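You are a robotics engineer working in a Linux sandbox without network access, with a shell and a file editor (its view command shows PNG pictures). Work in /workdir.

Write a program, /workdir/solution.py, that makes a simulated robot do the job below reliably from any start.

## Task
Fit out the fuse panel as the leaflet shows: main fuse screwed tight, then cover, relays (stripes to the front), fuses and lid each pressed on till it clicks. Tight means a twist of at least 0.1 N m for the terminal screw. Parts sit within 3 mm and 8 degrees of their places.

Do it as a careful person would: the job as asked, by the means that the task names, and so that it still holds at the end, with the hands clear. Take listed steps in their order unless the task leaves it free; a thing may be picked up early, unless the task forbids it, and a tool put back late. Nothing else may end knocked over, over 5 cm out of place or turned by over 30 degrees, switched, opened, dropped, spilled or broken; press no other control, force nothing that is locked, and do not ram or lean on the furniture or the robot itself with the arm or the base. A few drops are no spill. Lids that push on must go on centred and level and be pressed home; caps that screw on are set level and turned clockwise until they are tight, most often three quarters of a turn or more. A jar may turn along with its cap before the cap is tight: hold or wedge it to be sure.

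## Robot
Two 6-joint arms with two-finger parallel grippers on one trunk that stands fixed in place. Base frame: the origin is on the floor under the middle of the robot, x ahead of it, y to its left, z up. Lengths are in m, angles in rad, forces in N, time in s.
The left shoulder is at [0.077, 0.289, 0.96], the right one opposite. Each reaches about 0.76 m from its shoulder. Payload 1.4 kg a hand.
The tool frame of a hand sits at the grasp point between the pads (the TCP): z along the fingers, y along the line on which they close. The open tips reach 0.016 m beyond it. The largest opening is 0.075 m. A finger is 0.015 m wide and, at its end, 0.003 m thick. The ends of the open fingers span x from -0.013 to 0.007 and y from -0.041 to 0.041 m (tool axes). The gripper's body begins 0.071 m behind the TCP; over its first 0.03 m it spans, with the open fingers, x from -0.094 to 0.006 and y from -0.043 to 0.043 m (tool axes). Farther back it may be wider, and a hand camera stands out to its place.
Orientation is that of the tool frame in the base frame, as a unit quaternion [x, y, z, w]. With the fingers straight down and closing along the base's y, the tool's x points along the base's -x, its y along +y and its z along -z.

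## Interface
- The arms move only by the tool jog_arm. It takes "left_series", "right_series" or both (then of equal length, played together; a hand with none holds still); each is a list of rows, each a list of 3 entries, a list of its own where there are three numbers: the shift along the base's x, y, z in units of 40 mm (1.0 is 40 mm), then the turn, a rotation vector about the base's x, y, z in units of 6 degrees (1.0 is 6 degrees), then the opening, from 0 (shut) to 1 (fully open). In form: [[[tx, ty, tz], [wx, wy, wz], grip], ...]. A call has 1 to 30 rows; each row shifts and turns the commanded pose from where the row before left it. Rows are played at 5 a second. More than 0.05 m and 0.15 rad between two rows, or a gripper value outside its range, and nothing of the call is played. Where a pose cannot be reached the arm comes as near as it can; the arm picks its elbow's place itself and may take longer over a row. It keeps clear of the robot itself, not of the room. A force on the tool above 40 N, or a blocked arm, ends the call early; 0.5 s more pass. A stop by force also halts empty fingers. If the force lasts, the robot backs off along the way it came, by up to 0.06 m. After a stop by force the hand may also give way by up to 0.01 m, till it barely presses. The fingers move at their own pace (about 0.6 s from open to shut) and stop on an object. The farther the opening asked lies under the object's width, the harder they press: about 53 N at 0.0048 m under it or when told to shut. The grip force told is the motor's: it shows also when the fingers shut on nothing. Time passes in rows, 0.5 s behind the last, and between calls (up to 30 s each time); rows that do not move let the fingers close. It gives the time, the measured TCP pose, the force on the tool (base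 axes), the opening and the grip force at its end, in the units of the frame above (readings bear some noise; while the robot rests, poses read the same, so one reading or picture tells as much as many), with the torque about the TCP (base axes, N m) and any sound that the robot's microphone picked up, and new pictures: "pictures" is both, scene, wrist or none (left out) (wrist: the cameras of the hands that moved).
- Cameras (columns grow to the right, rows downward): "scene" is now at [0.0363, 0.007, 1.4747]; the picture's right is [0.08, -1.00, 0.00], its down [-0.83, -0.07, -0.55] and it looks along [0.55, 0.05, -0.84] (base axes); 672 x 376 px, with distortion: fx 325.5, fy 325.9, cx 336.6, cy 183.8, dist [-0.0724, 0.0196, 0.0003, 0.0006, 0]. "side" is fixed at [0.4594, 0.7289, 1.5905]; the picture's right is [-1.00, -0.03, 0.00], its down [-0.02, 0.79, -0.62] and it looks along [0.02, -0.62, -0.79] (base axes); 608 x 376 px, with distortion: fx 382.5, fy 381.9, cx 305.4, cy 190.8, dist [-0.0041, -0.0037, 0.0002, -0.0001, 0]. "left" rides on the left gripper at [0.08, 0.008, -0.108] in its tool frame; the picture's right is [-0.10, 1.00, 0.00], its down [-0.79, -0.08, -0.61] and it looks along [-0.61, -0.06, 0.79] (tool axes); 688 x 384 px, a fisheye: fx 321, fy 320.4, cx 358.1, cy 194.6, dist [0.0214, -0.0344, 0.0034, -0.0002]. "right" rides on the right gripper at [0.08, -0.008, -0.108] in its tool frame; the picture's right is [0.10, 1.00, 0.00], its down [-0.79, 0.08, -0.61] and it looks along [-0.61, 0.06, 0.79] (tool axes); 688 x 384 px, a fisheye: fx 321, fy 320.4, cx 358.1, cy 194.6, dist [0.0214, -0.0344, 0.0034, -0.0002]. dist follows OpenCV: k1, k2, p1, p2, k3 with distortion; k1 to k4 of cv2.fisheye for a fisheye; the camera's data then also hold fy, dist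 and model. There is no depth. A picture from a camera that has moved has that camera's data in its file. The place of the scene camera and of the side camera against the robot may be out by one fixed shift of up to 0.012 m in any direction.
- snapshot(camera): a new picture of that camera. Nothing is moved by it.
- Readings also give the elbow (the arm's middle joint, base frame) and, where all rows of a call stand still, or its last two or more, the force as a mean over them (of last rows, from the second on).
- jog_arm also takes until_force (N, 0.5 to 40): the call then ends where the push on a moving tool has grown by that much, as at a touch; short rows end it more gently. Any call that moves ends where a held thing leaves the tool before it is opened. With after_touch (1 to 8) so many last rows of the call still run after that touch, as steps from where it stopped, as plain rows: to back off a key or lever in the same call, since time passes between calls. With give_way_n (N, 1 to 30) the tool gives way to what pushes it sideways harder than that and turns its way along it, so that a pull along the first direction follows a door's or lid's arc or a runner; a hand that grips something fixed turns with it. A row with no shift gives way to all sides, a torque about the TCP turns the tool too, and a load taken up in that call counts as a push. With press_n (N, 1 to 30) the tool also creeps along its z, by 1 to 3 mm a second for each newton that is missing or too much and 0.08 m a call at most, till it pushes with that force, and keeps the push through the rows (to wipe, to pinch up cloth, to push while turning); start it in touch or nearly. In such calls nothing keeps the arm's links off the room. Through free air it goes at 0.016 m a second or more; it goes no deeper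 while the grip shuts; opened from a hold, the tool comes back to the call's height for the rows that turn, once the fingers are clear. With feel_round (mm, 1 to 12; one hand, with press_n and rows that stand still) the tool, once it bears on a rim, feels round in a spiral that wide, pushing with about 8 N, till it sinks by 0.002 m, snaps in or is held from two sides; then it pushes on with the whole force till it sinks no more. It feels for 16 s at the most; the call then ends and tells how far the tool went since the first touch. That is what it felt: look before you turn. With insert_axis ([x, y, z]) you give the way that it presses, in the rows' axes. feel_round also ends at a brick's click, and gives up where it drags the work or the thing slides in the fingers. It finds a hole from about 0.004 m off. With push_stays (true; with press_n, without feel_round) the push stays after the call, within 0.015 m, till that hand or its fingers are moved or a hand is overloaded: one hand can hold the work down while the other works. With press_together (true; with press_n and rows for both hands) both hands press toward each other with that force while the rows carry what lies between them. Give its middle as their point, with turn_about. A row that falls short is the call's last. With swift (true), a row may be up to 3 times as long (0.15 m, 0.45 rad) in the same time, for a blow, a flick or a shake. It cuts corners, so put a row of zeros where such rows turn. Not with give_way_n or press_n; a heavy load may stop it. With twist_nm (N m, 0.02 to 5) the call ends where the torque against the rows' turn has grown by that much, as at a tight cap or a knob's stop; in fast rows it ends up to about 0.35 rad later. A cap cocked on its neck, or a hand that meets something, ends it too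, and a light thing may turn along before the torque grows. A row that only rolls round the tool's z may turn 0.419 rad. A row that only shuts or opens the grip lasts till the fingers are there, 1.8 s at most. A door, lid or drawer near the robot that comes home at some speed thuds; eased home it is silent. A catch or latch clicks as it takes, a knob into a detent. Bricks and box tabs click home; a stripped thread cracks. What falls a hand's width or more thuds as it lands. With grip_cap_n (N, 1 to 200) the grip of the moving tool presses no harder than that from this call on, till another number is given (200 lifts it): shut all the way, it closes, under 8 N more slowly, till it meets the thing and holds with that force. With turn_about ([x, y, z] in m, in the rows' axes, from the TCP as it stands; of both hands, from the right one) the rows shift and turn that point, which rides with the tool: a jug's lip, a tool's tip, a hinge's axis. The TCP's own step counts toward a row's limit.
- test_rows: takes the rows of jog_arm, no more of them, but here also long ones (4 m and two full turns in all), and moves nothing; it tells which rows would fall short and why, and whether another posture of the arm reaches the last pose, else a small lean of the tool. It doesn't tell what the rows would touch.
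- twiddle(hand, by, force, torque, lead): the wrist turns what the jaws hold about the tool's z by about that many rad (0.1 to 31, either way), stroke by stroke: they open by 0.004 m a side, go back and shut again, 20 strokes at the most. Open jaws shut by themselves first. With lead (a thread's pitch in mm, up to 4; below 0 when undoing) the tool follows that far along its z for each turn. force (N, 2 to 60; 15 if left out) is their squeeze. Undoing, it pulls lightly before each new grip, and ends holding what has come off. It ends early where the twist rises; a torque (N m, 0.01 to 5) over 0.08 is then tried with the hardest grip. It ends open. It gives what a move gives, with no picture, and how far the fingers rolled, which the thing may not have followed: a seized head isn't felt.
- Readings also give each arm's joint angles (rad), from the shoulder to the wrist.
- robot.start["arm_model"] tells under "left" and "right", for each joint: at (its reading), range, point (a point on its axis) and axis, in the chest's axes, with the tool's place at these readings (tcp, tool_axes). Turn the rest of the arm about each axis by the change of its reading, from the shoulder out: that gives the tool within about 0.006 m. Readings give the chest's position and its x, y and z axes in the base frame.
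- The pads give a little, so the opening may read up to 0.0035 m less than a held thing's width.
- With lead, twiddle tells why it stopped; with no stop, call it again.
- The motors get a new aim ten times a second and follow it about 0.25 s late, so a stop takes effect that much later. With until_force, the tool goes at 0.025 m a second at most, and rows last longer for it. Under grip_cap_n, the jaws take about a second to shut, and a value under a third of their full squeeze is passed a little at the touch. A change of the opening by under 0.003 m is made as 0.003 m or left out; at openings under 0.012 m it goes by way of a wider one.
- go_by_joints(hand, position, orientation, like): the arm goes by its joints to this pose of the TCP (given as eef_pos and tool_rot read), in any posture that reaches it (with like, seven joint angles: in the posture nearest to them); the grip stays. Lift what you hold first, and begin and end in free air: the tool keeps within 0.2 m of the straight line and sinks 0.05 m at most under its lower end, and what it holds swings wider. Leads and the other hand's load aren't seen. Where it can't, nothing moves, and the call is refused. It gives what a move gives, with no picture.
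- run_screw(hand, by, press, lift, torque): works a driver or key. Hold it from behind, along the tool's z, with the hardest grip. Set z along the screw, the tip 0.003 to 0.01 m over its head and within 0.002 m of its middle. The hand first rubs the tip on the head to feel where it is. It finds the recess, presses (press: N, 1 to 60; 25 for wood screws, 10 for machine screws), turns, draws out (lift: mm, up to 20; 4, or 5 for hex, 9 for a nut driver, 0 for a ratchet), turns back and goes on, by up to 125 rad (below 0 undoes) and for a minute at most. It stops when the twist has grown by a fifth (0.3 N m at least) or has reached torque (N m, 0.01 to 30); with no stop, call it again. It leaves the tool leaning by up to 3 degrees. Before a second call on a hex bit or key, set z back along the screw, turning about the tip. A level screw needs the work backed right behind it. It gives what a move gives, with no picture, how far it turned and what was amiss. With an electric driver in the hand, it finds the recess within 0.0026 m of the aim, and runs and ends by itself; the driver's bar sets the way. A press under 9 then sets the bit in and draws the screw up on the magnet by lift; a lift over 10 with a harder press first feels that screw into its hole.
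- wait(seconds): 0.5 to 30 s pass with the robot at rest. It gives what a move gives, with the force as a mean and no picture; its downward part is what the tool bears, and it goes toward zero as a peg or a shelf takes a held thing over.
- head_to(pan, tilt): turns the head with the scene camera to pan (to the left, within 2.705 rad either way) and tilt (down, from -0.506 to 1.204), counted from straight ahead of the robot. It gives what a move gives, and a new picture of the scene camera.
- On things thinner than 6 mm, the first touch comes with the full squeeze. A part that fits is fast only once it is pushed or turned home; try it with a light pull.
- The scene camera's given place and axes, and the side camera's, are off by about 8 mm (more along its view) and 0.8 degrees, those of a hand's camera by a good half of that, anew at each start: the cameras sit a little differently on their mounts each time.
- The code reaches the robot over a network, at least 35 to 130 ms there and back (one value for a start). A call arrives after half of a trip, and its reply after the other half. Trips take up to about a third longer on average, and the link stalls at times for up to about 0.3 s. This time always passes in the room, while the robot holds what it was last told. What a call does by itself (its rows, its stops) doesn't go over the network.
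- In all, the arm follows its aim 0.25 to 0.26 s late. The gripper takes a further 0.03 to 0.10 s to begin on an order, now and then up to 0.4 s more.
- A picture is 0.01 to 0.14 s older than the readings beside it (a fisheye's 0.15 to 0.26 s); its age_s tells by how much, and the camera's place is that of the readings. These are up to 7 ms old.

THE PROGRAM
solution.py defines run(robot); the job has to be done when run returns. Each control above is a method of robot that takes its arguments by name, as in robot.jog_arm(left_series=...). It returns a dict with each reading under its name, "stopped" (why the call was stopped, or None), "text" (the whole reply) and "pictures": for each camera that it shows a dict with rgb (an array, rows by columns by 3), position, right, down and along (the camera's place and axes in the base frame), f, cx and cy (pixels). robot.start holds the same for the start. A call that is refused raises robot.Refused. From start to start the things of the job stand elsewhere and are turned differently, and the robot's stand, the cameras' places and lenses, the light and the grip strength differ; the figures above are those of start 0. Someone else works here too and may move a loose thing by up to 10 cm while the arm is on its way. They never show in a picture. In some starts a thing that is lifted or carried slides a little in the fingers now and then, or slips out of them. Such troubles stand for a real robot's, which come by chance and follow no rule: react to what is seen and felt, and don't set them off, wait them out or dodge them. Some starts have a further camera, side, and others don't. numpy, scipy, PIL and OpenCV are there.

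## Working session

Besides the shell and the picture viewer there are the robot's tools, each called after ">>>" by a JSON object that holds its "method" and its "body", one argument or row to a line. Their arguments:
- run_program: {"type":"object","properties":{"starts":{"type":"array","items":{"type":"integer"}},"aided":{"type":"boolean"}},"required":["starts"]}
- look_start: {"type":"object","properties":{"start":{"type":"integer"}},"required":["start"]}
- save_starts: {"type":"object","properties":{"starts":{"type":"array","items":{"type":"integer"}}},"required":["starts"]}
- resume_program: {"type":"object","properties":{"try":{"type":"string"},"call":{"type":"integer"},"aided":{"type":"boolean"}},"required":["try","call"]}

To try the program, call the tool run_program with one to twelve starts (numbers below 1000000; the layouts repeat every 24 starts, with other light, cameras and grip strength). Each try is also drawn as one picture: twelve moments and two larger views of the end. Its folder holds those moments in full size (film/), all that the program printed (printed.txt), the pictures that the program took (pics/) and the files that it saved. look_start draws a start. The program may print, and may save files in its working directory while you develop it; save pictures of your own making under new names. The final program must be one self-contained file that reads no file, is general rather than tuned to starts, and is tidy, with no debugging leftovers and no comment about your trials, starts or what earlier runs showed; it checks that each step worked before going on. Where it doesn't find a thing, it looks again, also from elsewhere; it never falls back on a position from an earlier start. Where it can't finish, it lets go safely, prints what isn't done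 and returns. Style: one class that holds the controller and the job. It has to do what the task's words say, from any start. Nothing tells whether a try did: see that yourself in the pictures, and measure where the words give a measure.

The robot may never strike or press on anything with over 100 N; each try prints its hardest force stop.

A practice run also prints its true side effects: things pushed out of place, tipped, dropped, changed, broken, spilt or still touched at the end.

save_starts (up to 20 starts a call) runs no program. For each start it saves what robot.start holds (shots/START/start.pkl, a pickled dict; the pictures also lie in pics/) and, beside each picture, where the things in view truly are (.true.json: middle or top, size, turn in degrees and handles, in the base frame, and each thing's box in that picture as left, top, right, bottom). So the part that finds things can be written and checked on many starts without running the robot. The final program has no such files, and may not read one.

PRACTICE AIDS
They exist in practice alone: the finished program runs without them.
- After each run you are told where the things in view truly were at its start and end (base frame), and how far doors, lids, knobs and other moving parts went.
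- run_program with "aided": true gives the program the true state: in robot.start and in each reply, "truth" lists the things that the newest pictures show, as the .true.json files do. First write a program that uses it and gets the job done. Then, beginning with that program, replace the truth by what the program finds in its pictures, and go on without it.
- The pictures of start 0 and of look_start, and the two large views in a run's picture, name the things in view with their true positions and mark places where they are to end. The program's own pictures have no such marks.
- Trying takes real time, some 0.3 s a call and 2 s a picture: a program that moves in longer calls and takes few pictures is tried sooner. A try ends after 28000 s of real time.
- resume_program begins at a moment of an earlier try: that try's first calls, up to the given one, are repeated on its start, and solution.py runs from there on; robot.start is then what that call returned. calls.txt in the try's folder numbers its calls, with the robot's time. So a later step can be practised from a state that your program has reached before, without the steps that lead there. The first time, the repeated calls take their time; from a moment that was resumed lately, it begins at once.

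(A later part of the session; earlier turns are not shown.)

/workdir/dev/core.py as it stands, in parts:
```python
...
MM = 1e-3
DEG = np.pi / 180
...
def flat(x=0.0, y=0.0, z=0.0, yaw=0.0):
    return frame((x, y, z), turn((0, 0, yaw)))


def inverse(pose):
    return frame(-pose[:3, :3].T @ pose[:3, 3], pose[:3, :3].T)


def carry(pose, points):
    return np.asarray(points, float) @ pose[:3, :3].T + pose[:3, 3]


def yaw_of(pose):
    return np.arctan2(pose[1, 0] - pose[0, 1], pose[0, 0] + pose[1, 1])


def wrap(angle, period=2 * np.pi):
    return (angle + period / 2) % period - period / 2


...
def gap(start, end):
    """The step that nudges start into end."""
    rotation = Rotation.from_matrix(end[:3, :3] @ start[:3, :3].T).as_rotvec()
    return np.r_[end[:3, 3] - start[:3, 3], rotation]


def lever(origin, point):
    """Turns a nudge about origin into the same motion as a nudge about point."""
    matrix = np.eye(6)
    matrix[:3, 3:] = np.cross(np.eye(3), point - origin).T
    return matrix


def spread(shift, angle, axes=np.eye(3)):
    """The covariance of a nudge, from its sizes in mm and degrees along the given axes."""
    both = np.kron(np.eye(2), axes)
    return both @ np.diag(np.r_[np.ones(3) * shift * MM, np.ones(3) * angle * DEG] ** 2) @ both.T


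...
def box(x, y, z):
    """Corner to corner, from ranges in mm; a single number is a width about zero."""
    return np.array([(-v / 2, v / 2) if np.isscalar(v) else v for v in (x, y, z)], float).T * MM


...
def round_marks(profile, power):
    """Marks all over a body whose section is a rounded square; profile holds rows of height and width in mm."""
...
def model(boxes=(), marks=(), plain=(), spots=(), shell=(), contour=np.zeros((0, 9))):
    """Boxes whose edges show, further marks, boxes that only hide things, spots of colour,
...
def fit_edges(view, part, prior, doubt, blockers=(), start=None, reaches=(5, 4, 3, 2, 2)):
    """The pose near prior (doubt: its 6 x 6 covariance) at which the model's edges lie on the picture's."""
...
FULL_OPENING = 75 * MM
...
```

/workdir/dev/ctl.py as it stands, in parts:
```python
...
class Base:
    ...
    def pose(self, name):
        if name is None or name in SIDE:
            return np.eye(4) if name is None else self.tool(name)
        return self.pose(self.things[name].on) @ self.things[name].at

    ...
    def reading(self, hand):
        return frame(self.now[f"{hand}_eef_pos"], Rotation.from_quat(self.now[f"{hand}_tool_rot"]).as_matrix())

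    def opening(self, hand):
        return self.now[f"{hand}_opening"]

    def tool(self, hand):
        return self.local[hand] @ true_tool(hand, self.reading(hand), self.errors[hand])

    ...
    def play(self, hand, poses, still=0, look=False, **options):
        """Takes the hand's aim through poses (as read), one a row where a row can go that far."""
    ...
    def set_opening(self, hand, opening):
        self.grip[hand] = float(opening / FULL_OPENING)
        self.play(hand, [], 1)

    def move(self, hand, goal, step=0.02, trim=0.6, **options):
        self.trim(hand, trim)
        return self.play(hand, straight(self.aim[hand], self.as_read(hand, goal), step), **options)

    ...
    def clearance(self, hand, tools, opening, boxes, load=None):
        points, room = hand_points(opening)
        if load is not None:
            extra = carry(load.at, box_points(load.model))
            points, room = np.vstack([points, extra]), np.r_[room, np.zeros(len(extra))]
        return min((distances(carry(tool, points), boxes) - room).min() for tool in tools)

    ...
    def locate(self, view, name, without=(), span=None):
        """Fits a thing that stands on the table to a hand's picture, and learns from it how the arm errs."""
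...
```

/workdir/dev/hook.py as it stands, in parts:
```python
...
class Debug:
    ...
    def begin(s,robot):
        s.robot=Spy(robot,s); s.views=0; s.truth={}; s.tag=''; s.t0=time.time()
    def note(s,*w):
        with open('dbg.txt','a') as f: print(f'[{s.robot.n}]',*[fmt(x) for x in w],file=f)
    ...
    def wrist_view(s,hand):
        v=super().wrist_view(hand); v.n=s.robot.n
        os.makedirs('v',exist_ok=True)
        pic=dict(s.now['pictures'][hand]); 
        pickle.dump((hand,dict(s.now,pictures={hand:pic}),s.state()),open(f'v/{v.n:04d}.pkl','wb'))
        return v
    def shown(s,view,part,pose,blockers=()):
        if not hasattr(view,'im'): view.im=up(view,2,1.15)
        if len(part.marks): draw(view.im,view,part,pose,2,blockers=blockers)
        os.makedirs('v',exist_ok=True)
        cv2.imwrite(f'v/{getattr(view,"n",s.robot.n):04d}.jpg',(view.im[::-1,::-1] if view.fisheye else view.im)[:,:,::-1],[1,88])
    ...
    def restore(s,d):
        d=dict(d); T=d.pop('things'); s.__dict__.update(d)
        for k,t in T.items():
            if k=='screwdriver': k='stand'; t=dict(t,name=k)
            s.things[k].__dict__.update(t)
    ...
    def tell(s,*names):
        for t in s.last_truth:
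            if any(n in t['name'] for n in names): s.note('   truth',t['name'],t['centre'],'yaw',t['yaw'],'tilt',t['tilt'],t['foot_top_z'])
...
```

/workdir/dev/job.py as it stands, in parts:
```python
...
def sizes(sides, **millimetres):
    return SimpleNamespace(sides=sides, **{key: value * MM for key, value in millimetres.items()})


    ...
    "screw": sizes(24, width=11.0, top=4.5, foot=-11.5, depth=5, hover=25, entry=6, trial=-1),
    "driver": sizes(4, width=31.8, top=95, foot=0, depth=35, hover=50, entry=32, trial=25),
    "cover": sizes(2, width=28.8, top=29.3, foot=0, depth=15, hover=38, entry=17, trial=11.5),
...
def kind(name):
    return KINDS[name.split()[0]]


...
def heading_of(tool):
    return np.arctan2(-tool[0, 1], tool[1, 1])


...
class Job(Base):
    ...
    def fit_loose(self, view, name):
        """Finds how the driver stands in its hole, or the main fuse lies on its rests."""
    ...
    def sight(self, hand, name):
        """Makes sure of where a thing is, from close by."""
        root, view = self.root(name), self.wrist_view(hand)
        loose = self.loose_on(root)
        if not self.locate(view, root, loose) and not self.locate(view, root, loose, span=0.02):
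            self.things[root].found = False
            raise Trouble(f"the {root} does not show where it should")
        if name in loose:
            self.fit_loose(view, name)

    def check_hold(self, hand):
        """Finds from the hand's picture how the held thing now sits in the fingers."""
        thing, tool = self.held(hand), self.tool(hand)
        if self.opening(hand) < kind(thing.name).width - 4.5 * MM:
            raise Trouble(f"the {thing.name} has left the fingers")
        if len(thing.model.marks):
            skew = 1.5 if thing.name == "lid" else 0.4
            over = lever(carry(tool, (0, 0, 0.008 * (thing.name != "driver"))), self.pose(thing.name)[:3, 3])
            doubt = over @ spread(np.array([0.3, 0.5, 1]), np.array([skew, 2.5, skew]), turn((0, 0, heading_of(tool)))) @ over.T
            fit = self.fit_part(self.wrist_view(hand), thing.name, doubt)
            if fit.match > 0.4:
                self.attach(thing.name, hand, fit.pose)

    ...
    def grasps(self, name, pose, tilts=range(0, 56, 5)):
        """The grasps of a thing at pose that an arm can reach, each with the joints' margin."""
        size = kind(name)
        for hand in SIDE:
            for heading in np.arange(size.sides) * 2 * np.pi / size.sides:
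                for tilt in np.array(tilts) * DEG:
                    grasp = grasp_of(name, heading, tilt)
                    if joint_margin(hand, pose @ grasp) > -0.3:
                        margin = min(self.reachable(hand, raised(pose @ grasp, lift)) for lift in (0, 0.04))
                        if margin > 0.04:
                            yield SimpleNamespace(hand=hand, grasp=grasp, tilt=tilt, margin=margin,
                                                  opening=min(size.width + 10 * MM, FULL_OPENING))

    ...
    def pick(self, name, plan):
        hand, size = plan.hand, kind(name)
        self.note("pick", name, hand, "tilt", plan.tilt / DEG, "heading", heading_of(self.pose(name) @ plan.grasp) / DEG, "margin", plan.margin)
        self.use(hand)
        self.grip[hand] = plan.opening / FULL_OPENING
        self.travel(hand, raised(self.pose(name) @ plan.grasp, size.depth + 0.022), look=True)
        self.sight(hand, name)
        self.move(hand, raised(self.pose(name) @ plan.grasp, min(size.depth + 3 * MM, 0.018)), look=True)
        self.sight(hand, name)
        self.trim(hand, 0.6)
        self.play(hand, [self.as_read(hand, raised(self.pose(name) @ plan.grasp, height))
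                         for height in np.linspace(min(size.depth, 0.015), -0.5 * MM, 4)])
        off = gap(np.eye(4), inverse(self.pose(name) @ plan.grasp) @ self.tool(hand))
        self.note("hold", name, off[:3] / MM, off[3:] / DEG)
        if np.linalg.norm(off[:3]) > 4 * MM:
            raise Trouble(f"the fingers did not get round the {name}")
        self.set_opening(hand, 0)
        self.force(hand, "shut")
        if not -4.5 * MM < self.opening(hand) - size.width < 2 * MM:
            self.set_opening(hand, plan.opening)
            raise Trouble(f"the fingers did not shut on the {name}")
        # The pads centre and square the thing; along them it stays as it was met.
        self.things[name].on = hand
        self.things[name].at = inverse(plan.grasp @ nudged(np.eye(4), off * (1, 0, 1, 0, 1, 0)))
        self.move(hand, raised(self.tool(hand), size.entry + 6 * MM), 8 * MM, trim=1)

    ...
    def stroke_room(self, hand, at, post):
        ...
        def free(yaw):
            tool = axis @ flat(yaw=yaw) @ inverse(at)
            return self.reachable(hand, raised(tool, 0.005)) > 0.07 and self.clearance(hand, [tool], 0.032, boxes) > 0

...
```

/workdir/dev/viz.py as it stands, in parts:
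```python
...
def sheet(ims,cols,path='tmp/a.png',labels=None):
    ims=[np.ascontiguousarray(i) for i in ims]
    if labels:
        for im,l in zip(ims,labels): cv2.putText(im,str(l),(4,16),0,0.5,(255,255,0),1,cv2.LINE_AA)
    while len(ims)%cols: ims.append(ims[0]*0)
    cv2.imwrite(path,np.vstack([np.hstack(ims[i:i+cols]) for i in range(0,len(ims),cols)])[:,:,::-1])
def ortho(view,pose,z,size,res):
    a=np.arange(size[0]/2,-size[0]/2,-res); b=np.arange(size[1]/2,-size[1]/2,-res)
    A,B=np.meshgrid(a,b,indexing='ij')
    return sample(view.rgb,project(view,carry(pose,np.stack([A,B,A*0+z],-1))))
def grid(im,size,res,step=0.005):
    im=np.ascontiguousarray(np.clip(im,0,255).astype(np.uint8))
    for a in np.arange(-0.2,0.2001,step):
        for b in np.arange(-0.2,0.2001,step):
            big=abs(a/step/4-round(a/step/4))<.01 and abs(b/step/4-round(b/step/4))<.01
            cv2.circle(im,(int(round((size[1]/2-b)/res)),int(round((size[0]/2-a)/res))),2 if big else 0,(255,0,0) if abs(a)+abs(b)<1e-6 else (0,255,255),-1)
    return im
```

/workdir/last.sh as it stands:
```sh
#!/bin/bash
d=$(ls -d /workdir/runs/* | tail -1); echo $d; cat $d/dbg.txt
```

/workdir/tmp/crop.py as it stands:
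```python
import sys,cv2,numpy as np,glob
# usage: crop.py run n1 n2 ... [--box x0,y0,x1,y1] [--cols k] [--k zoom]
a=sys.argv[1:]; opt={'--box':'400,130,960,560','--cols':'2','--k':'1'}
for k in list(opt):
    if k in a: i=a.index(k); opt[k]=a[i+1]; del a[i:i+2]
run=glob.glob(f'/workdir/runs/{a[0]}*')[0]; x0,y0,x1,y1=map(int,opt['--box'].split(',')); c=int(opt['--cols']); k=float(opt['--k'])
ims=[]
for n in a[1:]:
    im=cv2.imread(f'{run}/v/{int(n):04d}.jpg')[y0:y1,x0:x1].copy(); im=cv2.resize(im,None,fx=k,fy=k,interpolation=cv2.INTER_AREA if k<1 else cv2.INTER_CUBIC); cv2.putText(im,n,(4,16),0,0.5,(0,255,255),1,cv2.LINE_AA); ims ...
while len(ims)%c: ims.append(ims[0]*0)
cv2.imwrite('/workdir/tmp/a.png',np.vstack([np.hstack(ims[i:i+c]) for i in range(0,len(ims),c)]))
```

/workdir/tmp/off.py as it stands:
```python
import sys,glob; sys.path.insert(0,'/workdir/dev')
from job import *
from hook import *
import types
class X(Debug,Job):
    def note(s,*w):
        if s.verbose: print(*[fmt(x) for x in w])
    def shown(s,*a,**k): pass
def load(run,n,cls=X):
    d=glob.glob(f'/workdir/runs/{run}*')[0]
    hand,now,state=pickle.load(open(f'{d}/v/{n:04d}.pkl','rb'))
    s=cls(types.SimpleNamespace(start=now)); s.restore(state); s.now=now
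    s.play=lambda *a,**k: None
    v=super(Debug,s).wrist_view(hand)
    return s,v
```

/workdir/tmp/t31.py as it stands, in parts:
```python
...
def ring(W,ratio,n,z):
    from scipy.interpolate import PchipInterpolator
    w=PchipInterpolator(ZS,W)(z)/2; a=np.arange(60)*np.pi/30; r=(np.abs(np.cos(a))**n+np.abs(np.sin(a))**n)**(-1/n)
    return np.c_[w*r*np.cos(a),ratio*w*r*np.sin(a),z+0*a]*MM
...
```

```bash
cd /workdir && ./last.sh
```

```text
/workdir/runs/027_start16
[46] ===== 4 tightening 93.60 cpu 0.60
[46] CHECKPOINT s4 call 46 t 93.60 real 0.0014
[46] travel room 29.62 lift 0.0750
[47] locate stand 0.67 90 [-12.70  10.24   1.20] [-0.01 -0.17 -1.84]
[47] fit driver 0.69 54 [-0.56 -0.87 -0.45] [ 0.41 -0.35  6.77]
[47] fit driver 0.67 52 [-0.57 -0.84 -0.42] [ 0.40 -0.33  7.26]
[47] fit driver 0.43 33 [-0.28 -0.29  0.19] [  0.37  -0.32 -29.22]
[47] pick driver right tilt 40.00 heading -91.04 margin 0.51
[47] travel room 26.22 lift 0.0300
[48] locate stand 1.00 56 [ 1.75 -0.15  1.22] [-0.08 -0.10 -0.78]
[48] fit driver 0.79 74 [1.76 0.90 0.36] [0.87 0.37 3.08]
[48] fit driver 0.70 66 [ 1.71 -0.05  0.05] [ 0.50  0.25 15.16]
[48] fit driver 0.68 63 [ 1.17  1.32 -0.31] [ 0.99  0.45 -5.44]
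[49] locate stand 0.85 115 [ 0.36 -0.73 -0.05] [ 0.05 -0.17  0.84]
[49] fit driver 0.77 77 [ 1.59 -0.14 -0.65] [ 0.09  0.16 -8.81]
[49] fit driver 0.65 64 [ 1.16 -0.72 -0.33] [0.27 0.77 9.93]
[49] fit driver 0.75 74 [ 1.54 -0.17 -0.68] [ 0.04  0.14 -9.19]
[50] hold driver [ 0.54 -0.10  0.31] [-0.30  0.02 -0.43]
[51] shut t 113.70 tip [ -68.69 -415.10   36.11] F [-0.16 -0.11  1.77] M [0.03 0.02 0.01] open 34.60 52.70
[52] Traceback (most recent call last):
  File "solution.py", line 16, in run
    f()
    ~^^
  File "/workdir/dev/job.py", line 431, in use_driver
    hand = self.fetch_driver()
  File "/workdir/dev/job.py", line 362, in fetch_driver
    self.pick("driver", plan)
    ~~~~~~~~~^^^^^^^^^^^^^^^^
  File "/workdir/dev/job.py", line 204, in pick
    raise Trouble(f"the fingers did not shut on the {name}")
ctl.Trouble: the fingers did not shut on the driver
```

```bash
cd /workdir && python tmp/crop.py 027 47 48 49 --box 380,60,1000,560 --cols 3 --k 0.9; cat runs/020_start16/dbg.txt | head -40; sed -n 1,60p dev/measure.py
```

```text
[102] locate stand 0.62 83 [-8.19 10.80  0.04] [ 0.08  0.07 -8.60]
[102] travel room 20.44 lift 0
[104] locate stand 0.74 99 [-0.02  0.87 -1.33] [ 0.04 -0.02  0.30]
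[104] fit driver 0.47 41 [-1.99 -0.14 -0.42] [-0.74  0.08 10.28]
[104] fit driver 0.49 39 [-0.89  0.58 -0.02] [ -0.41  -0.17 -17.41]
[104] fit driver 0.42 35 [-2.01  0.31  0.10] [ 0.02  0.07 24.34]
[105] travel room 24.85 lift 0.0300
[107] locate stand 0.60 105 [ 1.84  0.06 -3.28] [ 0.12  0.17 -0.22]
[107] fit driver 0.81 79 [-0.49 -0.74 -1.14] [-0.64 -0.98  2.05]
[107] fit driver 0.81 78 [-0.87 -0.49 -1.11] [ -0.93  -0.70 -25.34]
[107] fit driver 0.75 71 [ 0.01 -0.85 -1.15] [-0.38 -1.14 30.79]
[109] locate stand 0.66 159 [ 1.12 -0.56  0.07] [-0.36 -0.01  1.20]
[111] locate stand 0.63 163 [ 0.02 -0.12  0.61] [-0.28 -0.01  0.55]
[111] hold driver [ 0.41 -0.14  0.44] [ 0.37 -0.02  0.26]
[112] shut t 167.10 tip [ -49.39 -405.68   36.26] F [-0.21  0.08 -0.04] M [-0.06  0.00  0.02] open 30.00 52.90
[113] fit driver 0.58 35 [ 0.51 -0.54  0.34] [ 0.19  0.31 -0.05]
[114] lifted t 170.00 tip [ -50.65 -405.33   84.00] F [-0.80 -0.60 -1.60] M [-0.03  0.00  0.01] open 30.00 53.00
[115] fit driver 0.65 59 [ 0.49 -0.47  0.34] [-0.03  0.28 -0.05]
[115] CHECKPOINT driver_held call 115 t 170.70 real 61.79
[115] 0.88
[115] travel room 26.08 lift 0.0300
[117] locate panel 0.73 60 [ 0.12 -1.63 -0.06] [-0.13 -0.02 -0.07]
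[117] fit driver 0.79 71 [ 0.37 -0.50  0.24] [-0.09  0.15 -0.04]
[117]    truth terminal screw [0.568, -0.248, 0.76] yaw -81.00 tilt 0 [0.752, 0.768]
[117]    truth terminal screw [0.49, -0.103, 0.787] yaw -133.00 tilt 0 [0.779, 0.795]
[117] tip [-1.23  0.15  7.85]
[117] 1.11
[117] travel room 30.52 lift 0.0300
[119] locate panel 0.83 283 [-1.38 -0.25 -0.42] [0.07 0.12 0.06]
[119] fit driver 0.77 69 [ 0.00 -0.57  0.21] [-0.17  0.02  0.04]
[119]    truth terminal screw [0.568, -0.248, 0.76] yaw -81.00 tilt 0 [0.752, 0.768]
[119]    truth terminal screw [0.49, -0.103, 0.787] yaw -133.00 tilt 0 [0.779, 0.795]
[119] tip [ 0.28 -2.50  7.47]
[119] 0.86
[119] travel room 30.40 lift 0.0300
[121] locate panel 0.71 315 [-1.53  1.64  1.47] [0.24 0.10 0.07]
[121] fit driver 0.81 73 [ 0.08 -0.53  0.24] [-0.09  0.14 -0.01]
[121]    truth terminal screw [0.49, -0.103, 0.787] yaw -133.00 tilt 0 [0.779, 0.795]
[121] tip [ 1.80 -1.64  6.92]
[123] locate panel 0.65 292 [-2.13  2.19  1.10] [0.15 0.11 0.10]
import sys; sys.path.insert(0,'/workdir/dev')
from viz import *
np.set_printoptions(linewidth=200,suppress=True,precision=2)
def load(run,tag):
    L=pickle.load(open(f'/workdir/runs/{run}/log.pkl','rb'))
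    out=[]
    for r in L:
        if r['tag'] in tag.split(',') and r.get('pictures'):
            v=make_view(r['pictures'][r['hand']]); v.hand=r['hand']; v.r=r
            v.read=frame(r[v.hand+'_eef_pos'],Rotation.from_quat(r[v.hand+'_tool_rot']).as_matrix())
            v.pose0=v.pose.copy()
            out.append(v)
    return out
def finger_block(v):
    # rough occluder for shut fingers and body in tool frame
    T=v.pose@inverse(inverse(v.read)@v.pose0)
    return [solid(T,box((-60,8),(-6,6),(-10,18))),solid(T,box((-60,8),(-16,16),(-30,-10))),solid(T,box((-90,10),(-30,30),(-80,-30))),solid(T,box((-90,15),(-60,60),(-120,-62)))]
def bundle(views,poses,f,p,free,reaches=(4,3,2,2,1.5,1.5),doubt=(10e-3,0.05),verbose=True):
    """views fixed, poses[i] object pose for view i; f(p)->model"""
    p=dict(p); poses=[x.copy() for x in poses]; n=len(free)
    for reach in reaches:
        M=f(p); D=[]
        for k in free:
            q=dict(p); q[k]+=1e-4; m2=f(q).marks
            D.append((m2[:,:3]-M.marks[:,:3])/1e-4 if len(m2)==len(M.marks) else M.marks[:,:3]*0)
        D=np.array(D).reshape(n,len(M.marks),3)
        rows=[]
        for i,(v,P) in enumerate(zip(views,poses)):
            pts=carry(P,M.marks[:,:3]); sh=in_picture(v,project(v,pts))
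            sh[sh]=~hidden(v.pose[:3,3],pts[sh],solids_of(M,P,0.1*MM)+finger_block(v))
            marks=M.marks[sh]
            if len(marks)<5: continue
            _,normals,offsets,strength=edge_profiles(v,marks,P,int(np.ceil(reach)))
            peaks=(strength[:,1:-1]>=strength[:,:-2])&(strength[:,1:-1]>strength[:,2:])
            liking=peaks*np.sqrt(strength[:,1:-1])*np.exp(-0.5*(offsets[1:-1]/(0.8*reach))**2)
            best,r=liking.argmax(1)+1,np.arange(len(marks))
            b,t,a=(strength[r,best+k] for k in(-1,0,1))
            found=offsets[best]+0.25*(b-a)/np.minimum(b-2*t+a,-1e-9)
            trust=peaks.any(1)*np.clip((t-0.03)/0.12,0,1)
            sl=pixel_slopes(v,marks,P,normals)
            J=np.zeros((len(marks),n+6*len(views))); J[:,n+6*i:n+6*i+6]=sl
            J[:,:n]=np.einsum('kmj,mj->mk',D[:,sh]@P[:3,:3].T,sl[:,:3])
            rows.append((J,found,trust))
        J=np.vstack([r[0] for r in rows]); found=np.concatenate([r[1] for r in rows]); trust=np.concatenate([r[2] for r in rows])
        reg=np.r_[[1/2.0**2]*n,np.tile(np.r_[[1/doubt[0]**2]*3,[1/doubt[1]**2]*3],len(views))]
        step=np.zeros(J.shape[1])
        for w in(reach,reach/2,reach/3,reach/3):
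            W=trust/(1+((found-J@step)/w)**2)**2
            H=J.T@(J*W[:,None])+np.diag(reg); step=np.linalg.solve(H,J.T@(W*found))
        for k,d in zip(free,step): p[k]+=d
        poses=[nudged(P,step[n+6*i:n+6*i+6]) for i,P in enumerate(poses)]
    e=found-J@step; good=(trust>0.15)&(np.abs(e)<0.8)
    sd=np.sqrt(np.diag(np.linalg.inv(H)))[:n]*0.4
    if verbose:
        print('match',round(good.mean(),2),'rms',round(np.sqrt((e[good]**2).mean()),2))
        print(', '.join(f'{k}={p[k]:.2f}({s:.2f})' for k,s in zip(free,sd)))
    return p,poses
```

View /workdir/tmp/a.png

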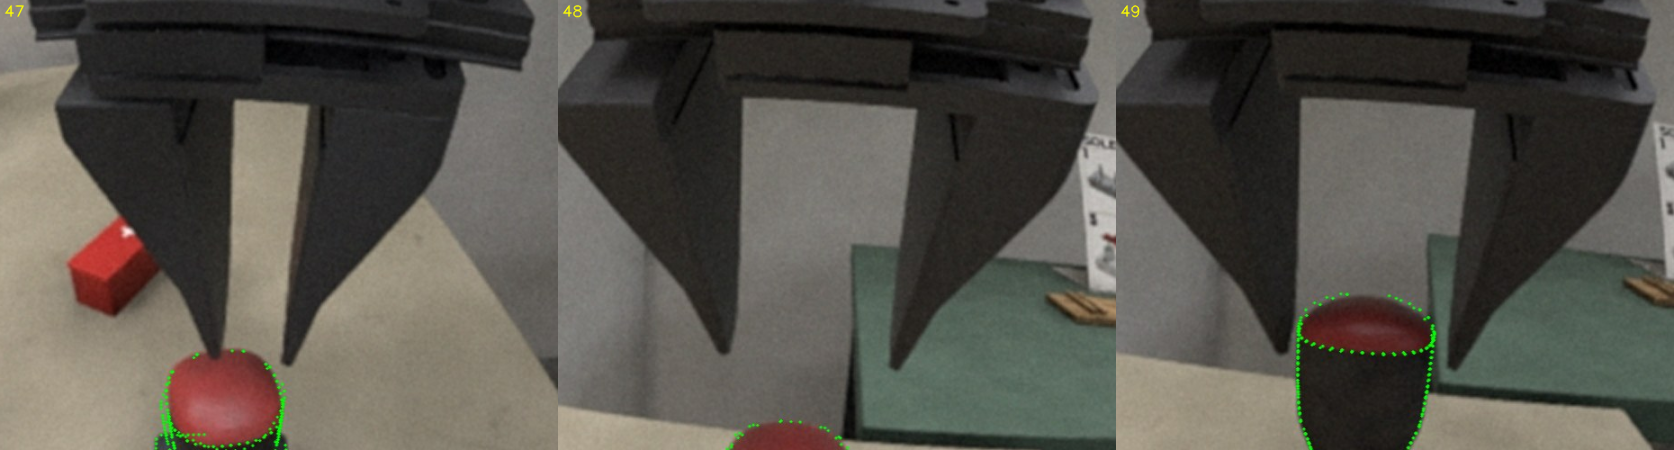

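```bash
cd /workdir && python tmp/crop.py 027 47 48 49 --box 480,380,880,768 --cols 3 --k 1.4; ls runs/027_start16 runs/027_start16/film; ls runs/020_start16/v
```

```text
runs/027_start16:
calls.txt
ck_s4.pkl
dbg.txt
film
film.png
pics
printed.txt
replies.pkl
solution.py
v

runs/027_start16/film:
00_0s.png
01_6s.png
02_21s.png
03_28s.png
04_39s.png
05_46s.png
06_62s.png
07_67s.png
08_83s.png
09_93s.png
10_109s.png
11_115s.png
0102.jpg
0102.pkl
0104.jpg
0104.pkl
0107.jpg
0107.pkl
0109.jpg
0109.pkl
0111.jpg
0111.pkl
0113.jpg
0113.pkl
0115.jpg
0115.pkl
0117.jpg
0117.pkl
0119.jpg
0119.pkl
0121.jpg
0121.pkl
0123.jpg
0123.pkl
```

View /workdir/tmp/a.png

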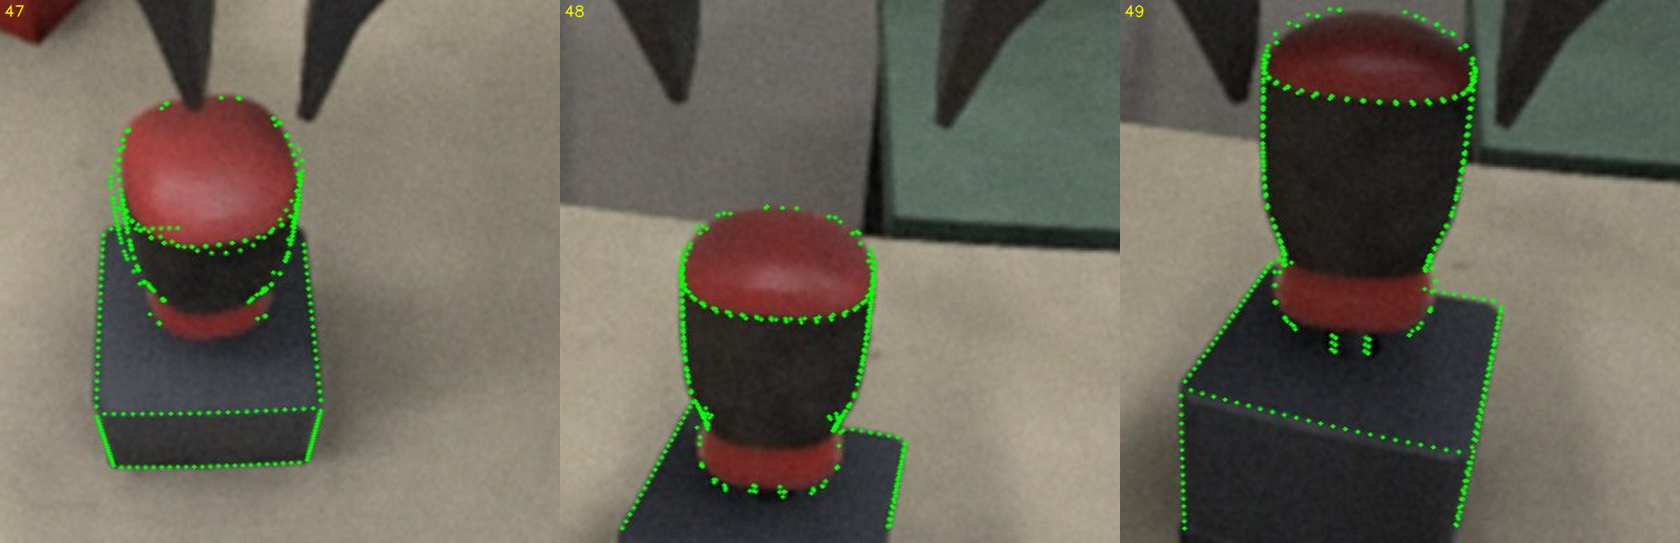

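```bash
cd /workdir && grep -h -o '{[^{}]*stubby[^{}]*}' shots/*/pics/*.true.json | head -8; python - <<'EOF'
import json,glob
for f in sorted(glob.glob('/workdir/shots/*/pics/*.true.json')):
    for t in json.load(open(f)):
        if 'stubby' in t['name']: print(f[15:],t['centre'],t['size'],t['yaw'])
EOF
```

```text
{"name": "stubby screwdriver", "centre": [0.502, -0.329, 0.794], "size": [0.095, 0.036, 0.033], "yaw": -104.0, "tilt": 84, "foot_top_z": [0.745, 0.843], "handles": [[0.502, -0.326, 0.82]], "box": [113, 241, 142, 276]}
{"name": "stubby screwdriver", "centre": [0.502, -0.329, 0.794], "size": [0.095, 0.036, 0.033], "yaw": -104.0, "tilt": 84, "foot_top_z": [0.745, 0.843], "handles": [[0.502, -0.326, 0.82]], "box": [424, 258, 437, 298]}
{"name": "stubby screwdriver", "centre": [0.502, -0.329, 0.794], "size": [0.095, 0.036, 0.033], "yaw": -104.0, "tilt": 84, "foot_top_z": [0.745, 0.843], "handles": [[0.502, -0.326, 0.82]], "box": [511, 225, 530, 244]}
{"name": "stubby screwdriver", "centre": [0.502, -0.329, 0.794], "size": [0.095, 0.036, 0.033], "yaw": -104.0, "tilt": 84, "foot_top_z": [0.745, 0.843], "handles": [[0.502, -0.326, 0.82]]}
{"name": "stubby screwdriver", "centre": [0.493, -0.362, 0.794], "size": [0.095, 0.036, 0.033], "yaw": -71.0, "tilt": 84, "foot_top_z": [0.745, 0.843], "handles": [[0.492, -0.359, 0.82]], "box": [122, 245, 150, 282]}
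{"name": "stubby screwdriver", "centre": [0.493, -0.362, 0.794], "size": [0.095, 0.036, 0.033], "yaw": -71.0, "tilt": 84, "foot_top_z": [0.745, 0.843], "handles": [[0.492, -0.359, 0.82]], "box": [418, 225, 443, 263]}
{"name": "stubby screwdriver", "centre": [0.493, -0.362, 0.794], "size": [0.095, 0.036, 0.033], "yaw": -71.0, "tilt": 84, "foot_top_z": [0.745, 0.843], "handles": [[0.492, -0.359, 0.82]], "box": [506, 224, 526, 244]}
{"name": "stubby screwdriver", "centre": [0.493, -0.362, 0.794], "size": [0.095, 0.036, 0.033], "yaw": -71.0, "tilt": 84, "foot_top_z": [0.745, 0.843], "handles": [[0.492, -0.359, 0.82]], "box": [330, 83, 342, 104]}Traceback (most recent call last):
  File "<stdin>", line 4, in <module>
TypeError: string indices must be integers, not 'str'
```

```bash
cd /workdir/tmp && cat > t1.py <<'EOF'
from off import *
ims=[]
for run,n in (('027',47),('020',102),('020',104),('020',107)):
    s,v=load(run,n)
    try: P=s.pose('driver')
    except: pass
    s.verbose=False
    s.locate(v,'stand',['driver'],span=0.05)
    P=s.pose('stand')
    im=ortho(v,P,0.0935,(0.06,0.06),0.00015)
    ims.append(grid(im*1.5,(0.06,0.06),0.00015))
    print(yaw_of(P)/DEG, P[:3,3], v.pose[:3,3]-P[:3,3])
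sheet(ims,4,'a.png')
EOF
python t1.py
```

```text
82.18011136168823 [ 0.37 -0.39  0.74] [-0.09  0.01  0.22]
172.7162705249131 [ 0.38 -0.39  0.74] [-0.08  0.01  0.25]
171.6106053232764 [ 0.37 -0.38  0.74] [-0.12  0.01  0.20]
172.2658032144804 [ 0.37 -0.39  0.74] [-0.13 -0.02  0.14]
```

View /workdir/tmp/a.png

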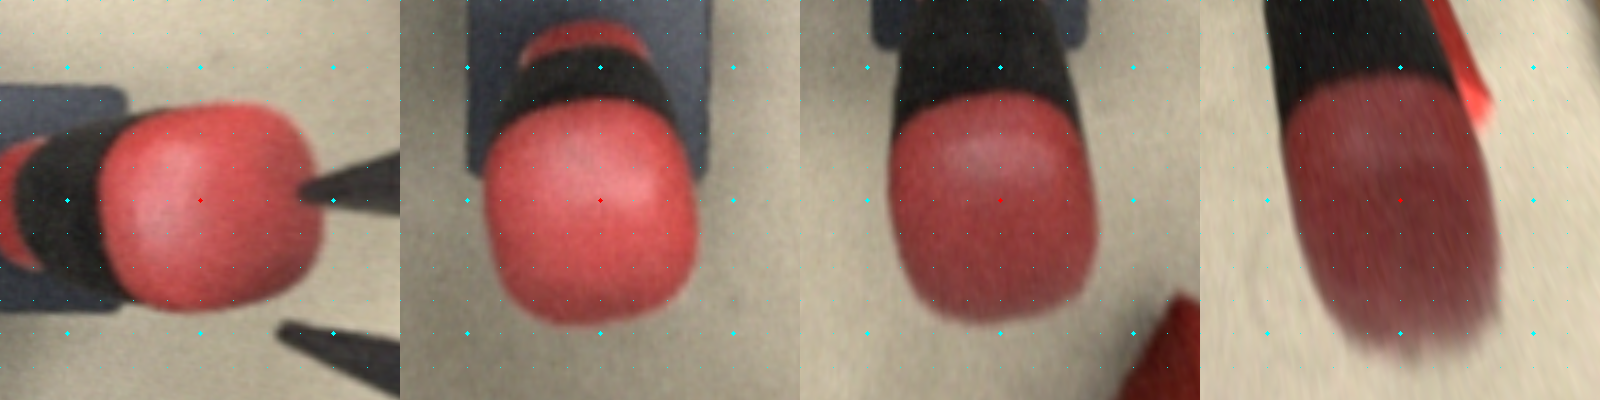

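```bash
cd /workdir && cp solution.py dev/main_dev.py && cat > solution.py <<'EOF'
import sys; sys.path.insert(0,'/workdir/dev')
from job import *
from hook import *
class X(Debug,Job): pass
def run(robot):
    s=X(robot); s.begin(robot)
    hand,now,state=pickle.load(open('/workdir/runs/027_start16/v/0049.pkl','rb')); s.restore(state); s.robot.n=50
    try:
        h='right'; s.aim[h]=s.reading(h); T=s.tool(h); A=flat(*s.pose('stand')[:3,3])
        for y in (10,20,10,0,-10,0,10):
            s.grip[h]=0.046/0.075; s.play(h,[],1)
            g=A@flat(yaw=y*DEG)@inverse(A)@T
            s.move(h,g); s.move(h,g)
            s.set_opening(h,0); s.note(y,heading_of(s.tool(h))/DEG,s.opening(h)*1e3,s.now[h+'_contact_force'])
            s.play(h,[],3,look=True); v=s.wrist_view(h); s.shown(v,model(),T); s.note('   later',s.opening(h)*1e3); s.tell('stubby')
    except Exception: s.note(traceback.format_exc())
EOF
```

```text
(no output)
```

>>> {"method": "resume_program", "body": {
  "try": "027_start16",
  "call": 50,
  "aided": true
}}

```text
start 16: the program ran to its end; ended at 149 s after 35 calls; force stops 0; side effects: fuse driver is still touched; picture: runs/028_start16/film.png
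truly, at the start (base frame, m): main fuse middle [0.581, -0.187, 0.763], turned -81.0 degrees; green fuse middle [0.44, 0.332, 0.771], turned -91.0 degrees; yellow fuse middle [0.393, 0.369, 0.771], turned -91.0 degrees; red fuse middle [0.391, 0.261, 0.771], turned -91.0 degrees; orange fuse middle [0.439, 0.296, 0.771], turned -91.0 degrees; blue fuse middle [0.392, 0.333, 0.771], turned -91.0 degrees; orange fuse middle [0.441, 0.368, 0.771], turned -91.0 degrees; yellow fuse middle [0.439, 0.26, 0.771], turned -91.0 degrees; green fuse middle [0.391, 0.297, 0.771], turned -91.0 degrees; blue relay middle [0.372, -0.259, 0.773], turned -172.0 degrees; white relay middle [0.312, -0.206, 0.773], turned -82.0 degrees; white relay middle [0.363, -0.199, 0.773], turned -82.0 degrees; brown relay middle [0.32, -0.266, 0.773], turned 8.0 degrees; terminal screw middle [0.611, -0.241, 0.76], turned -81.0 degrees; terminal cover middle [0.571, -0.374, 0.755], turned 52.0 degrees; fuse panel lid middle [0.555, 0.327, 0.772], turned -95.0 degrees
truly, at the end (base frame, m): main fuse middle [0.465, -0.103, 0.787], turned -91.0 degrees; green fuse middle [0.44, 0.332, 0.771], turned -91.0 degrees; yellow fuse middle [0.393, 0.369, 0.771], turned -91.0 degrees; red fuse middle [0.391, 0.261, 0.771], turned -91.0 degrees; orange fuse middle [0.439, 0.296, 0.771], turned -91.0 degrees; blue fuse middle [0.392, 0.333, 0.771], turned -91.0 degrees; orange fuse middle [0.441, 0.368, 0.771], turned -91.0 degrees; yellow fuse middle [0.439, 0.26, 0.771], turned -91.0 degrees; green fuse middle [0.391, 0.297, 0.771], turned -91.0 degrees; blue relay middle [0.372, -0.259, 0.773], turned -172.0 degrees; white relay middle [0.312, -0.206, 0.773], turned -82.0 degrees; white relay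 middle [0.363, -0.199, 0.773], turned -82.0 degrees; brown relay middle [0.32, -0.266, 0.773], turned 8.0 degrees; terminal screw middle [0.491, -0.103, 0.787], turned -146.0 degrees; terminal cover middle [0.571, -0.374, 0.755], turned 52.0 degrees; fuse panel lid middle [0.555, 0.327, 0.772], turned -95.0 degrees
```

```bash
cd /workdir && ./last.sh; cat runs/027_start16/calls.txt | tail -8
```

```text
/workdir/runs/028_start16
[54] 10 -86.27 33.40 [0.8, -0.2, 0.7]
[55]    later 33.40
[59] 20 -76.12 35.00 [0.7, 0.3, 1.8]
[60]    later 35.00
[64] 10 -86.09 33.40 [0.1, 1.1, -0.4]
[65]    later 33.40
[69] 0 -96.35 35.00 [1.9, 1.5, 0.3]
[70]    later 35.00
[74] -10 -106.26 35.30 [1.5, -0.1, 2.1]
[75]    later 35.30
[79] 0 -96.24 34.60 [1.0, -0.1, 0.6]
[80]    later 34.60
[84] 10 -86.38 33.40 [-0.8, -0.8, 0.9]
[85]    later 33.40
45 92.6 s jog_arm
46 93.6 s jog_arm
47 98.5 s jog_arm
48 109.2 s jog_arm
49 110.6 s jog_arm
50 112.2 s jog_arm
51 113.7 s jog_arm
52 114.6 s jog_arm
```

```bash
cd /workdir/tmp && cat > t1.py <<'EOF'
from off import *
import json
L=pickle.load(open('layouts.pkl','rb'))
for n in range(24):
    T=L[n]['truth']; t=next((t for t in T if 'stubby' in t['name']),None)
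    a=L[n]['at'].get('screwdriver')
    print(n, t and (t['yaw'],t['centre']), a is not None and (round(wrap(yaw_of(a),np.pi/2)/DEG),a[:2,3]), end=' | ')
    if n%2: print()
import models
def dm(kx,kc,p):
    prof=((43, 23), (45.5, 26.5), (48, 26.5), (51.3, 23.4), (55, 23.9), (59, 26.4), (63.8, 29.7), (68.6, 30.8),(74.4, 31.4), (86.5, 31.8), (89, 30.3), (91.8, 24.3), (94.5, 12))
    h=round_marks(prof,p)
    k=np.interp(h[:,0,2]/MM,[51,64],[kc,kx])
    h=h.copy(); h[...,0]*=k[:,None]
    shaft = round_marks(((1.5, 3.4), (4, 5.9), (40, 5.9)), 2)
    seams = [np.c_[ring[:, :3], ring[:, 9:], np.tile((0, 0, -1), (len(ring), 1))] for ring in (h[29, ::2], shaft[9, ::5])]
    cores = [box(24, 24, (63, 91)), box(30, 13, (66, 89)), box(13, 30, (66, 89)), box(18, 18, (43, 63)), box(4.1, 4.1, (4, 43))]
    return model(marks=seams, plain=cores,contour=np.vstack([*h, *shaft])[:, :9])
V=[]
for run,n in (('027',47),('027',48),('027',49),('028',55),('028',65),('020',104),('020',107),('020',109)):
    s,v=load(run,n); s.verbose=False
    ok=s.locate(v,'stand',['driver'],span=0.02)
    P=s.pose('stand'); P=flat(*P[:3,3],wrap(yaw_of(P),np.pi/2))
    V.append((s,v,P@flat(0,0,6.5*MM,10*DEG),ok))
for kx,kc,p in ((1,1,2.7),(1.05,1,2.7),(1.05,1.05,2.7),(1.1,1.1,2.7),(1.1,1,2.7),(1.05,1.05,3.2),(1.08,1.08,2.5)):
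    M=dm(kx,kc,p); out=[]
    for s,v,P,ok in V:
        over=lever(carry(P,(0,0,0.02)),P[:3,3]); d=over@spread(np.array([1.,1.,1]),np.array([.7,.7,2]))@over.T
        f=fit_edges(v,M,P,d); c=gap(np.eye(4),inverse(P@flat(z=.07))@f.pose@flat(z=.07))
        out.append(f'{f.match:.2f}({c[0]/MM:.1f},{c[1]/MM:.1f},{c[2]/MM:.1f},{c[5]/DEG:.0f})')
    print(kx,kc,p,' '.join(out))
EOF
python t1.py
```

```text
0 None (6, array([ 0.64, -0.37])) | 1 None (6, array([ 0.55, -0.41])) | 
2 (-126.0, [0.371, -0.386, 0.794]) (0, array([ 0.37, -0.38])) | 3 (-71.0, [0.493, -0.362, 0.794]) (-6, array([ 0.49, -0.36])) | 
4 (-105.0, [0.424, -0.319, 0.794]) (0, array([ 0.43, -0.33])) | 5 (-60.0, [0.502, -0.435, 0.794]) (0, array([ 0.50, -0.44])) | 
6 None (6, array([ 0.55, -0.41])) | 7 (-87.0, [0.522, -0.407, 0.794]) (6, array([ 0.52, -0.41])) | 
8 None (6, array([ 0.48, -0.43])) | 9 None (0, array([ 0.51, -0.33])) | 
10 None (0, array([ 0.52, -0.31])) | 11 None (0, array([ 0.55, -0.42])) | 
12 (-104.0, [0.502, -0.329, 0.794]) (6, array([ 0.50, -0.33])) | 13 None (6, array([ 0.57, -0.48])) | 
14 None (-6, array([ 0.49, -0.30])) | 15 None (0, array([ 0.48, -0.35])) | 
16 None (0, array([ 0.39, -0.39])) | 17 None (0, array([ 0.50, -0.42])) | 
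18 None (6, array([ 0.69, -0.26])) | 19 None (-6, array([ 0.54, -0.37])) | 
20 None (6, array([ 0.46, -0.33])) | 21 None (0, array([ 0.41, -0.42])) | 
22 None (0, array([ 0.40, -0.41])) | 23 None (0, array([ 0.38, -0.38])) | 
1 1 2.7 0.47(0.9,-1.0,-0.2,-1) 0.74(1.5,1.1,0.1,0) 0.48(2.0,2.6,-0.6,-1) 0.46(0.4,0.6,-1.6,0) 0.48(1.0,1.4,-1.3,-0) 0.44(0.9,-1.0,-0.5,-0) 0.44(0.1,-0.4,-0.8,-0) 0.51(1.3,-0.2,-1.9,1)
1.05 1 2.7 0.41(1.5,-1.0,-0.2,-0) 0.60(1.5,-1.0,-1.4,1) 0.47(1.9,0.4,-1.5,-0) 0.45(0.4,0.5,-1.5,0) 0.50(1.2,0.5,-1.4,-0) 0.44(1.2,-1.0,-0.4,-0) 0.42(0.7,-0.5,-0.8,0) 0.48(1.1,-0.2,-1.7,1)
1.05 1.05 2.7 0.43(1.5,-1.0,-0.2,-0) 0.59(1.5,-1.3,-1.5,0) 0.51(1.9,-0.1,-1.5,-0) 0.39(0.4,-0.4,-1.7,0) 0.43(1.1,-0.2,-1.5,0) 0.44(1.3,-1.1,-0.4,-0) 0.41(0.6,-0.5,-0.8,0) 0.49(1.3,-0.2,-1.7,1)
1.1 1.1 2.7 0.38(1.9,-0.9,0.3,-0) 0.46(0.3,0.5,-0.5,0) 0.38(1.1,0.7,-1.3,0) 0.24(0.5,0.6,-1.4,-0) 0.33(0.4,0.1,-1.4,0) 0.45(1.5,-0.9,0.2,0) 0.39(0.4,-0.5,-0.3,0) 0.47(1.4,-0.2,-1.6,1)
1.1 1 2.7 0.38(1.8,-0.9,0.2,-0) 0.40(0.4,0.3,-0.6,0) 0.33(1.2,0.5,-1.4,0) 0.44(0.5,0.0,-1.4,0) 0.46(1.1,0.1,-1.4,-0) 0.43(1.3,-0.9,0.1,0) 0.43(0.6,-0.5,-0.4,0) 0.46(1.0,-0.2,-1.6,1)
1.05 1.05 3.2 0.32(1.6,-0.7,0.3,-0) 0.47(1.3,-1.4,-1.0,-0) 0.44(1.9,-0.5,-1.5,0) 0.36(0.2,-0.2,-1.5,1) 0.39(0.8,0.1,-1.4,0) 0.30(1.6,-0.8,0.0,1) 0.46(-0.1,-0.3,-0.4,-0) 0.44(1.5,-0.1,-1.6,1)
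1.08 1.08 2.5 0.48(1.6,-1.2,-0.1,-0) 0.44(0.9,-0.1,-0.5,0) 0.41(1.7,-0.2,-1.8,0) 0.32(0.6,-0.0,-1.5,0) 0.36(1.0,0.3,-1.4,0) 0.45(1.2,-1.0,-0.2,-0) 0.46(1.6,-0.6,-1.1,1) 0.47(1.0,-0.2,-1.6,1)
```

```bash
cd /workdir && python - <<'EOF'
import re
p='dev/job.py'; s=open(p).read()
s=s.replace('''"driver": sizes(4, width=31.8,''','''"driver": sizes(4, width=33.8,''')
s=s.replace('''        if name in loose:
            self.fit_loose(view, name)
''','''        if name in loose and name != "driver":
            self.fit_loose(view, name)
''')
s=s.replace("if not -4.5 * MM < self.opening(hand) - size.width < 2 * MM:","if not -5 * MM < self.opening(hand) - size.width < 2.5 * MM:")
s=s.replace("kind(thing.name).width - 4.5 * MM","kind(thing.name).width - 5 * MM").replace(".width - 4.5 * MM",".width - 5 * MM")
s=s.replace("min(size.width + 10 * MM, FULL_OPENING)","min(size.width + 11 * MM, FULL_OPENING)")
s=s.replace("self.clearance(hand, [tool], 0.032, boxes)","self.clearance(hand, [tool], 0.034, boxes)")
open(p,'w').write(s)
p='dev/models.py'; s=open(p).read()
s=s.replace("(59, 26.4), (63.8, 29.7), (68.6, 30.8),","(59, 26.7), (63.8, 30.1), (68.6, 31.2),").replace("(74.4, 31.4), (86.5, 31.8), (89, 30.3), (91.8, 24.3)","(74.4, 31.8), (86.5, 32.2), (89, 30.7), (91.8, 24.6)")
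open(p,'w').write(s)
EOF
cp dev/main_dev.py solution.py
```

```text
(no output)
```

>>> {"method": "resume_program", "body": {
  "try": "026_start16",
  "call": 46,
  "aided": true
}}

```text
start 16: the program ran to its end; ended at 358 s after 58 calls; force stops 0; side effects: fuse driver is still touched; picture: runs/029_start16/film.png
truly, at the start (base frame, m): main fuse middle [0.581, -0.187, 0.763], turned -81.0 degrees; green fuse middle [0.44, 0.332, 0.771], turned -91.0 degrees; yellow fuse middle [0.393, 0.369, 0.771], turned -91.0 degrees; red fuse middle [0.391, 0.261, 0.771], turned -91.0 degrees; orange fuse middle [0.439, 0.296, 0.771], turned -91.0 degrees; blue fuse middle [0.392, 0.333, 0.771], turned -91.0 degrees; orange fuse middle [0.441, 0.368, 0.771], turned -91.0 degrees; yellow fuse middle [0.439, 0.26, 0.771], turned -91.0 degrees; green fuse middle [0.391, 0.297, 0.771], turned -91.0 degrees; blue relay middle [0.372, -0.259, 0.773], turned -172.0 degrees; white relay middle [0.312, -0.206, 0.773], turned -82.0 degrees; white relay middle [0.363, -0.199, 0.773], turned -82.0 degrees; brown relay middle [0.32, -0.266, 0.773], turned 8.0 degrees; terminal screw middle [0.611, -0.241, 0.76], turned -81.0 degrees; terminal cover middle [0.571, -0.374, 0.755], turned 52.0 degrees; fuse panel lid middle [0.555, 0.327, 0.772], turned -95.0 degrees
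truly, at the end (base frame, m): main fuse middle [0.465, -0.103, 0.787], turned -90.0 degrees; green fuse middle [0.44, 0.332, 0.771], turned -91.0 degrees; yellow fuse middle [0.393, 0.369, 0.771], turned -91.0 degrees; red fuse middle [0.391, 0.261, 0.771], turned -91.0 degrees; orange fuse middle [0.439, 0.296, 0.771], turned -91.0 degrees; blue fuse middle [0.392, 0.333, 0.771], turned -91.0 degrees; orange fuse middle [0.441, 0.368, 0.771], turned -91.0 degrees; yellow fuse middle [0.439, 0.26, 0.771], turned -91.0 degrees; green fuse middle [0.391, 0.297, 0.771], turned -91.0 degrees; blue relay middle [0.372, -0.259, 0.773], turned -172.0 degrees; white relay middle [0.312, -0.206, 0.773], turned -82.0 degrees; white relay middle [0.363, -0.199, 0.773], turned -82.0 degrees; brown relay middle [0.32, -0.266, 0.773], turned 8.0 degrees; terminal screw middle [0.439, -0.103, 0.788], turned -98.0 degrees; terminal screw middle [0.491, -0.103, 0.785], turned -126.0 degrees; terminal cover middle [0.571, -0.374, 0.755], turned 52.0 degrees
```

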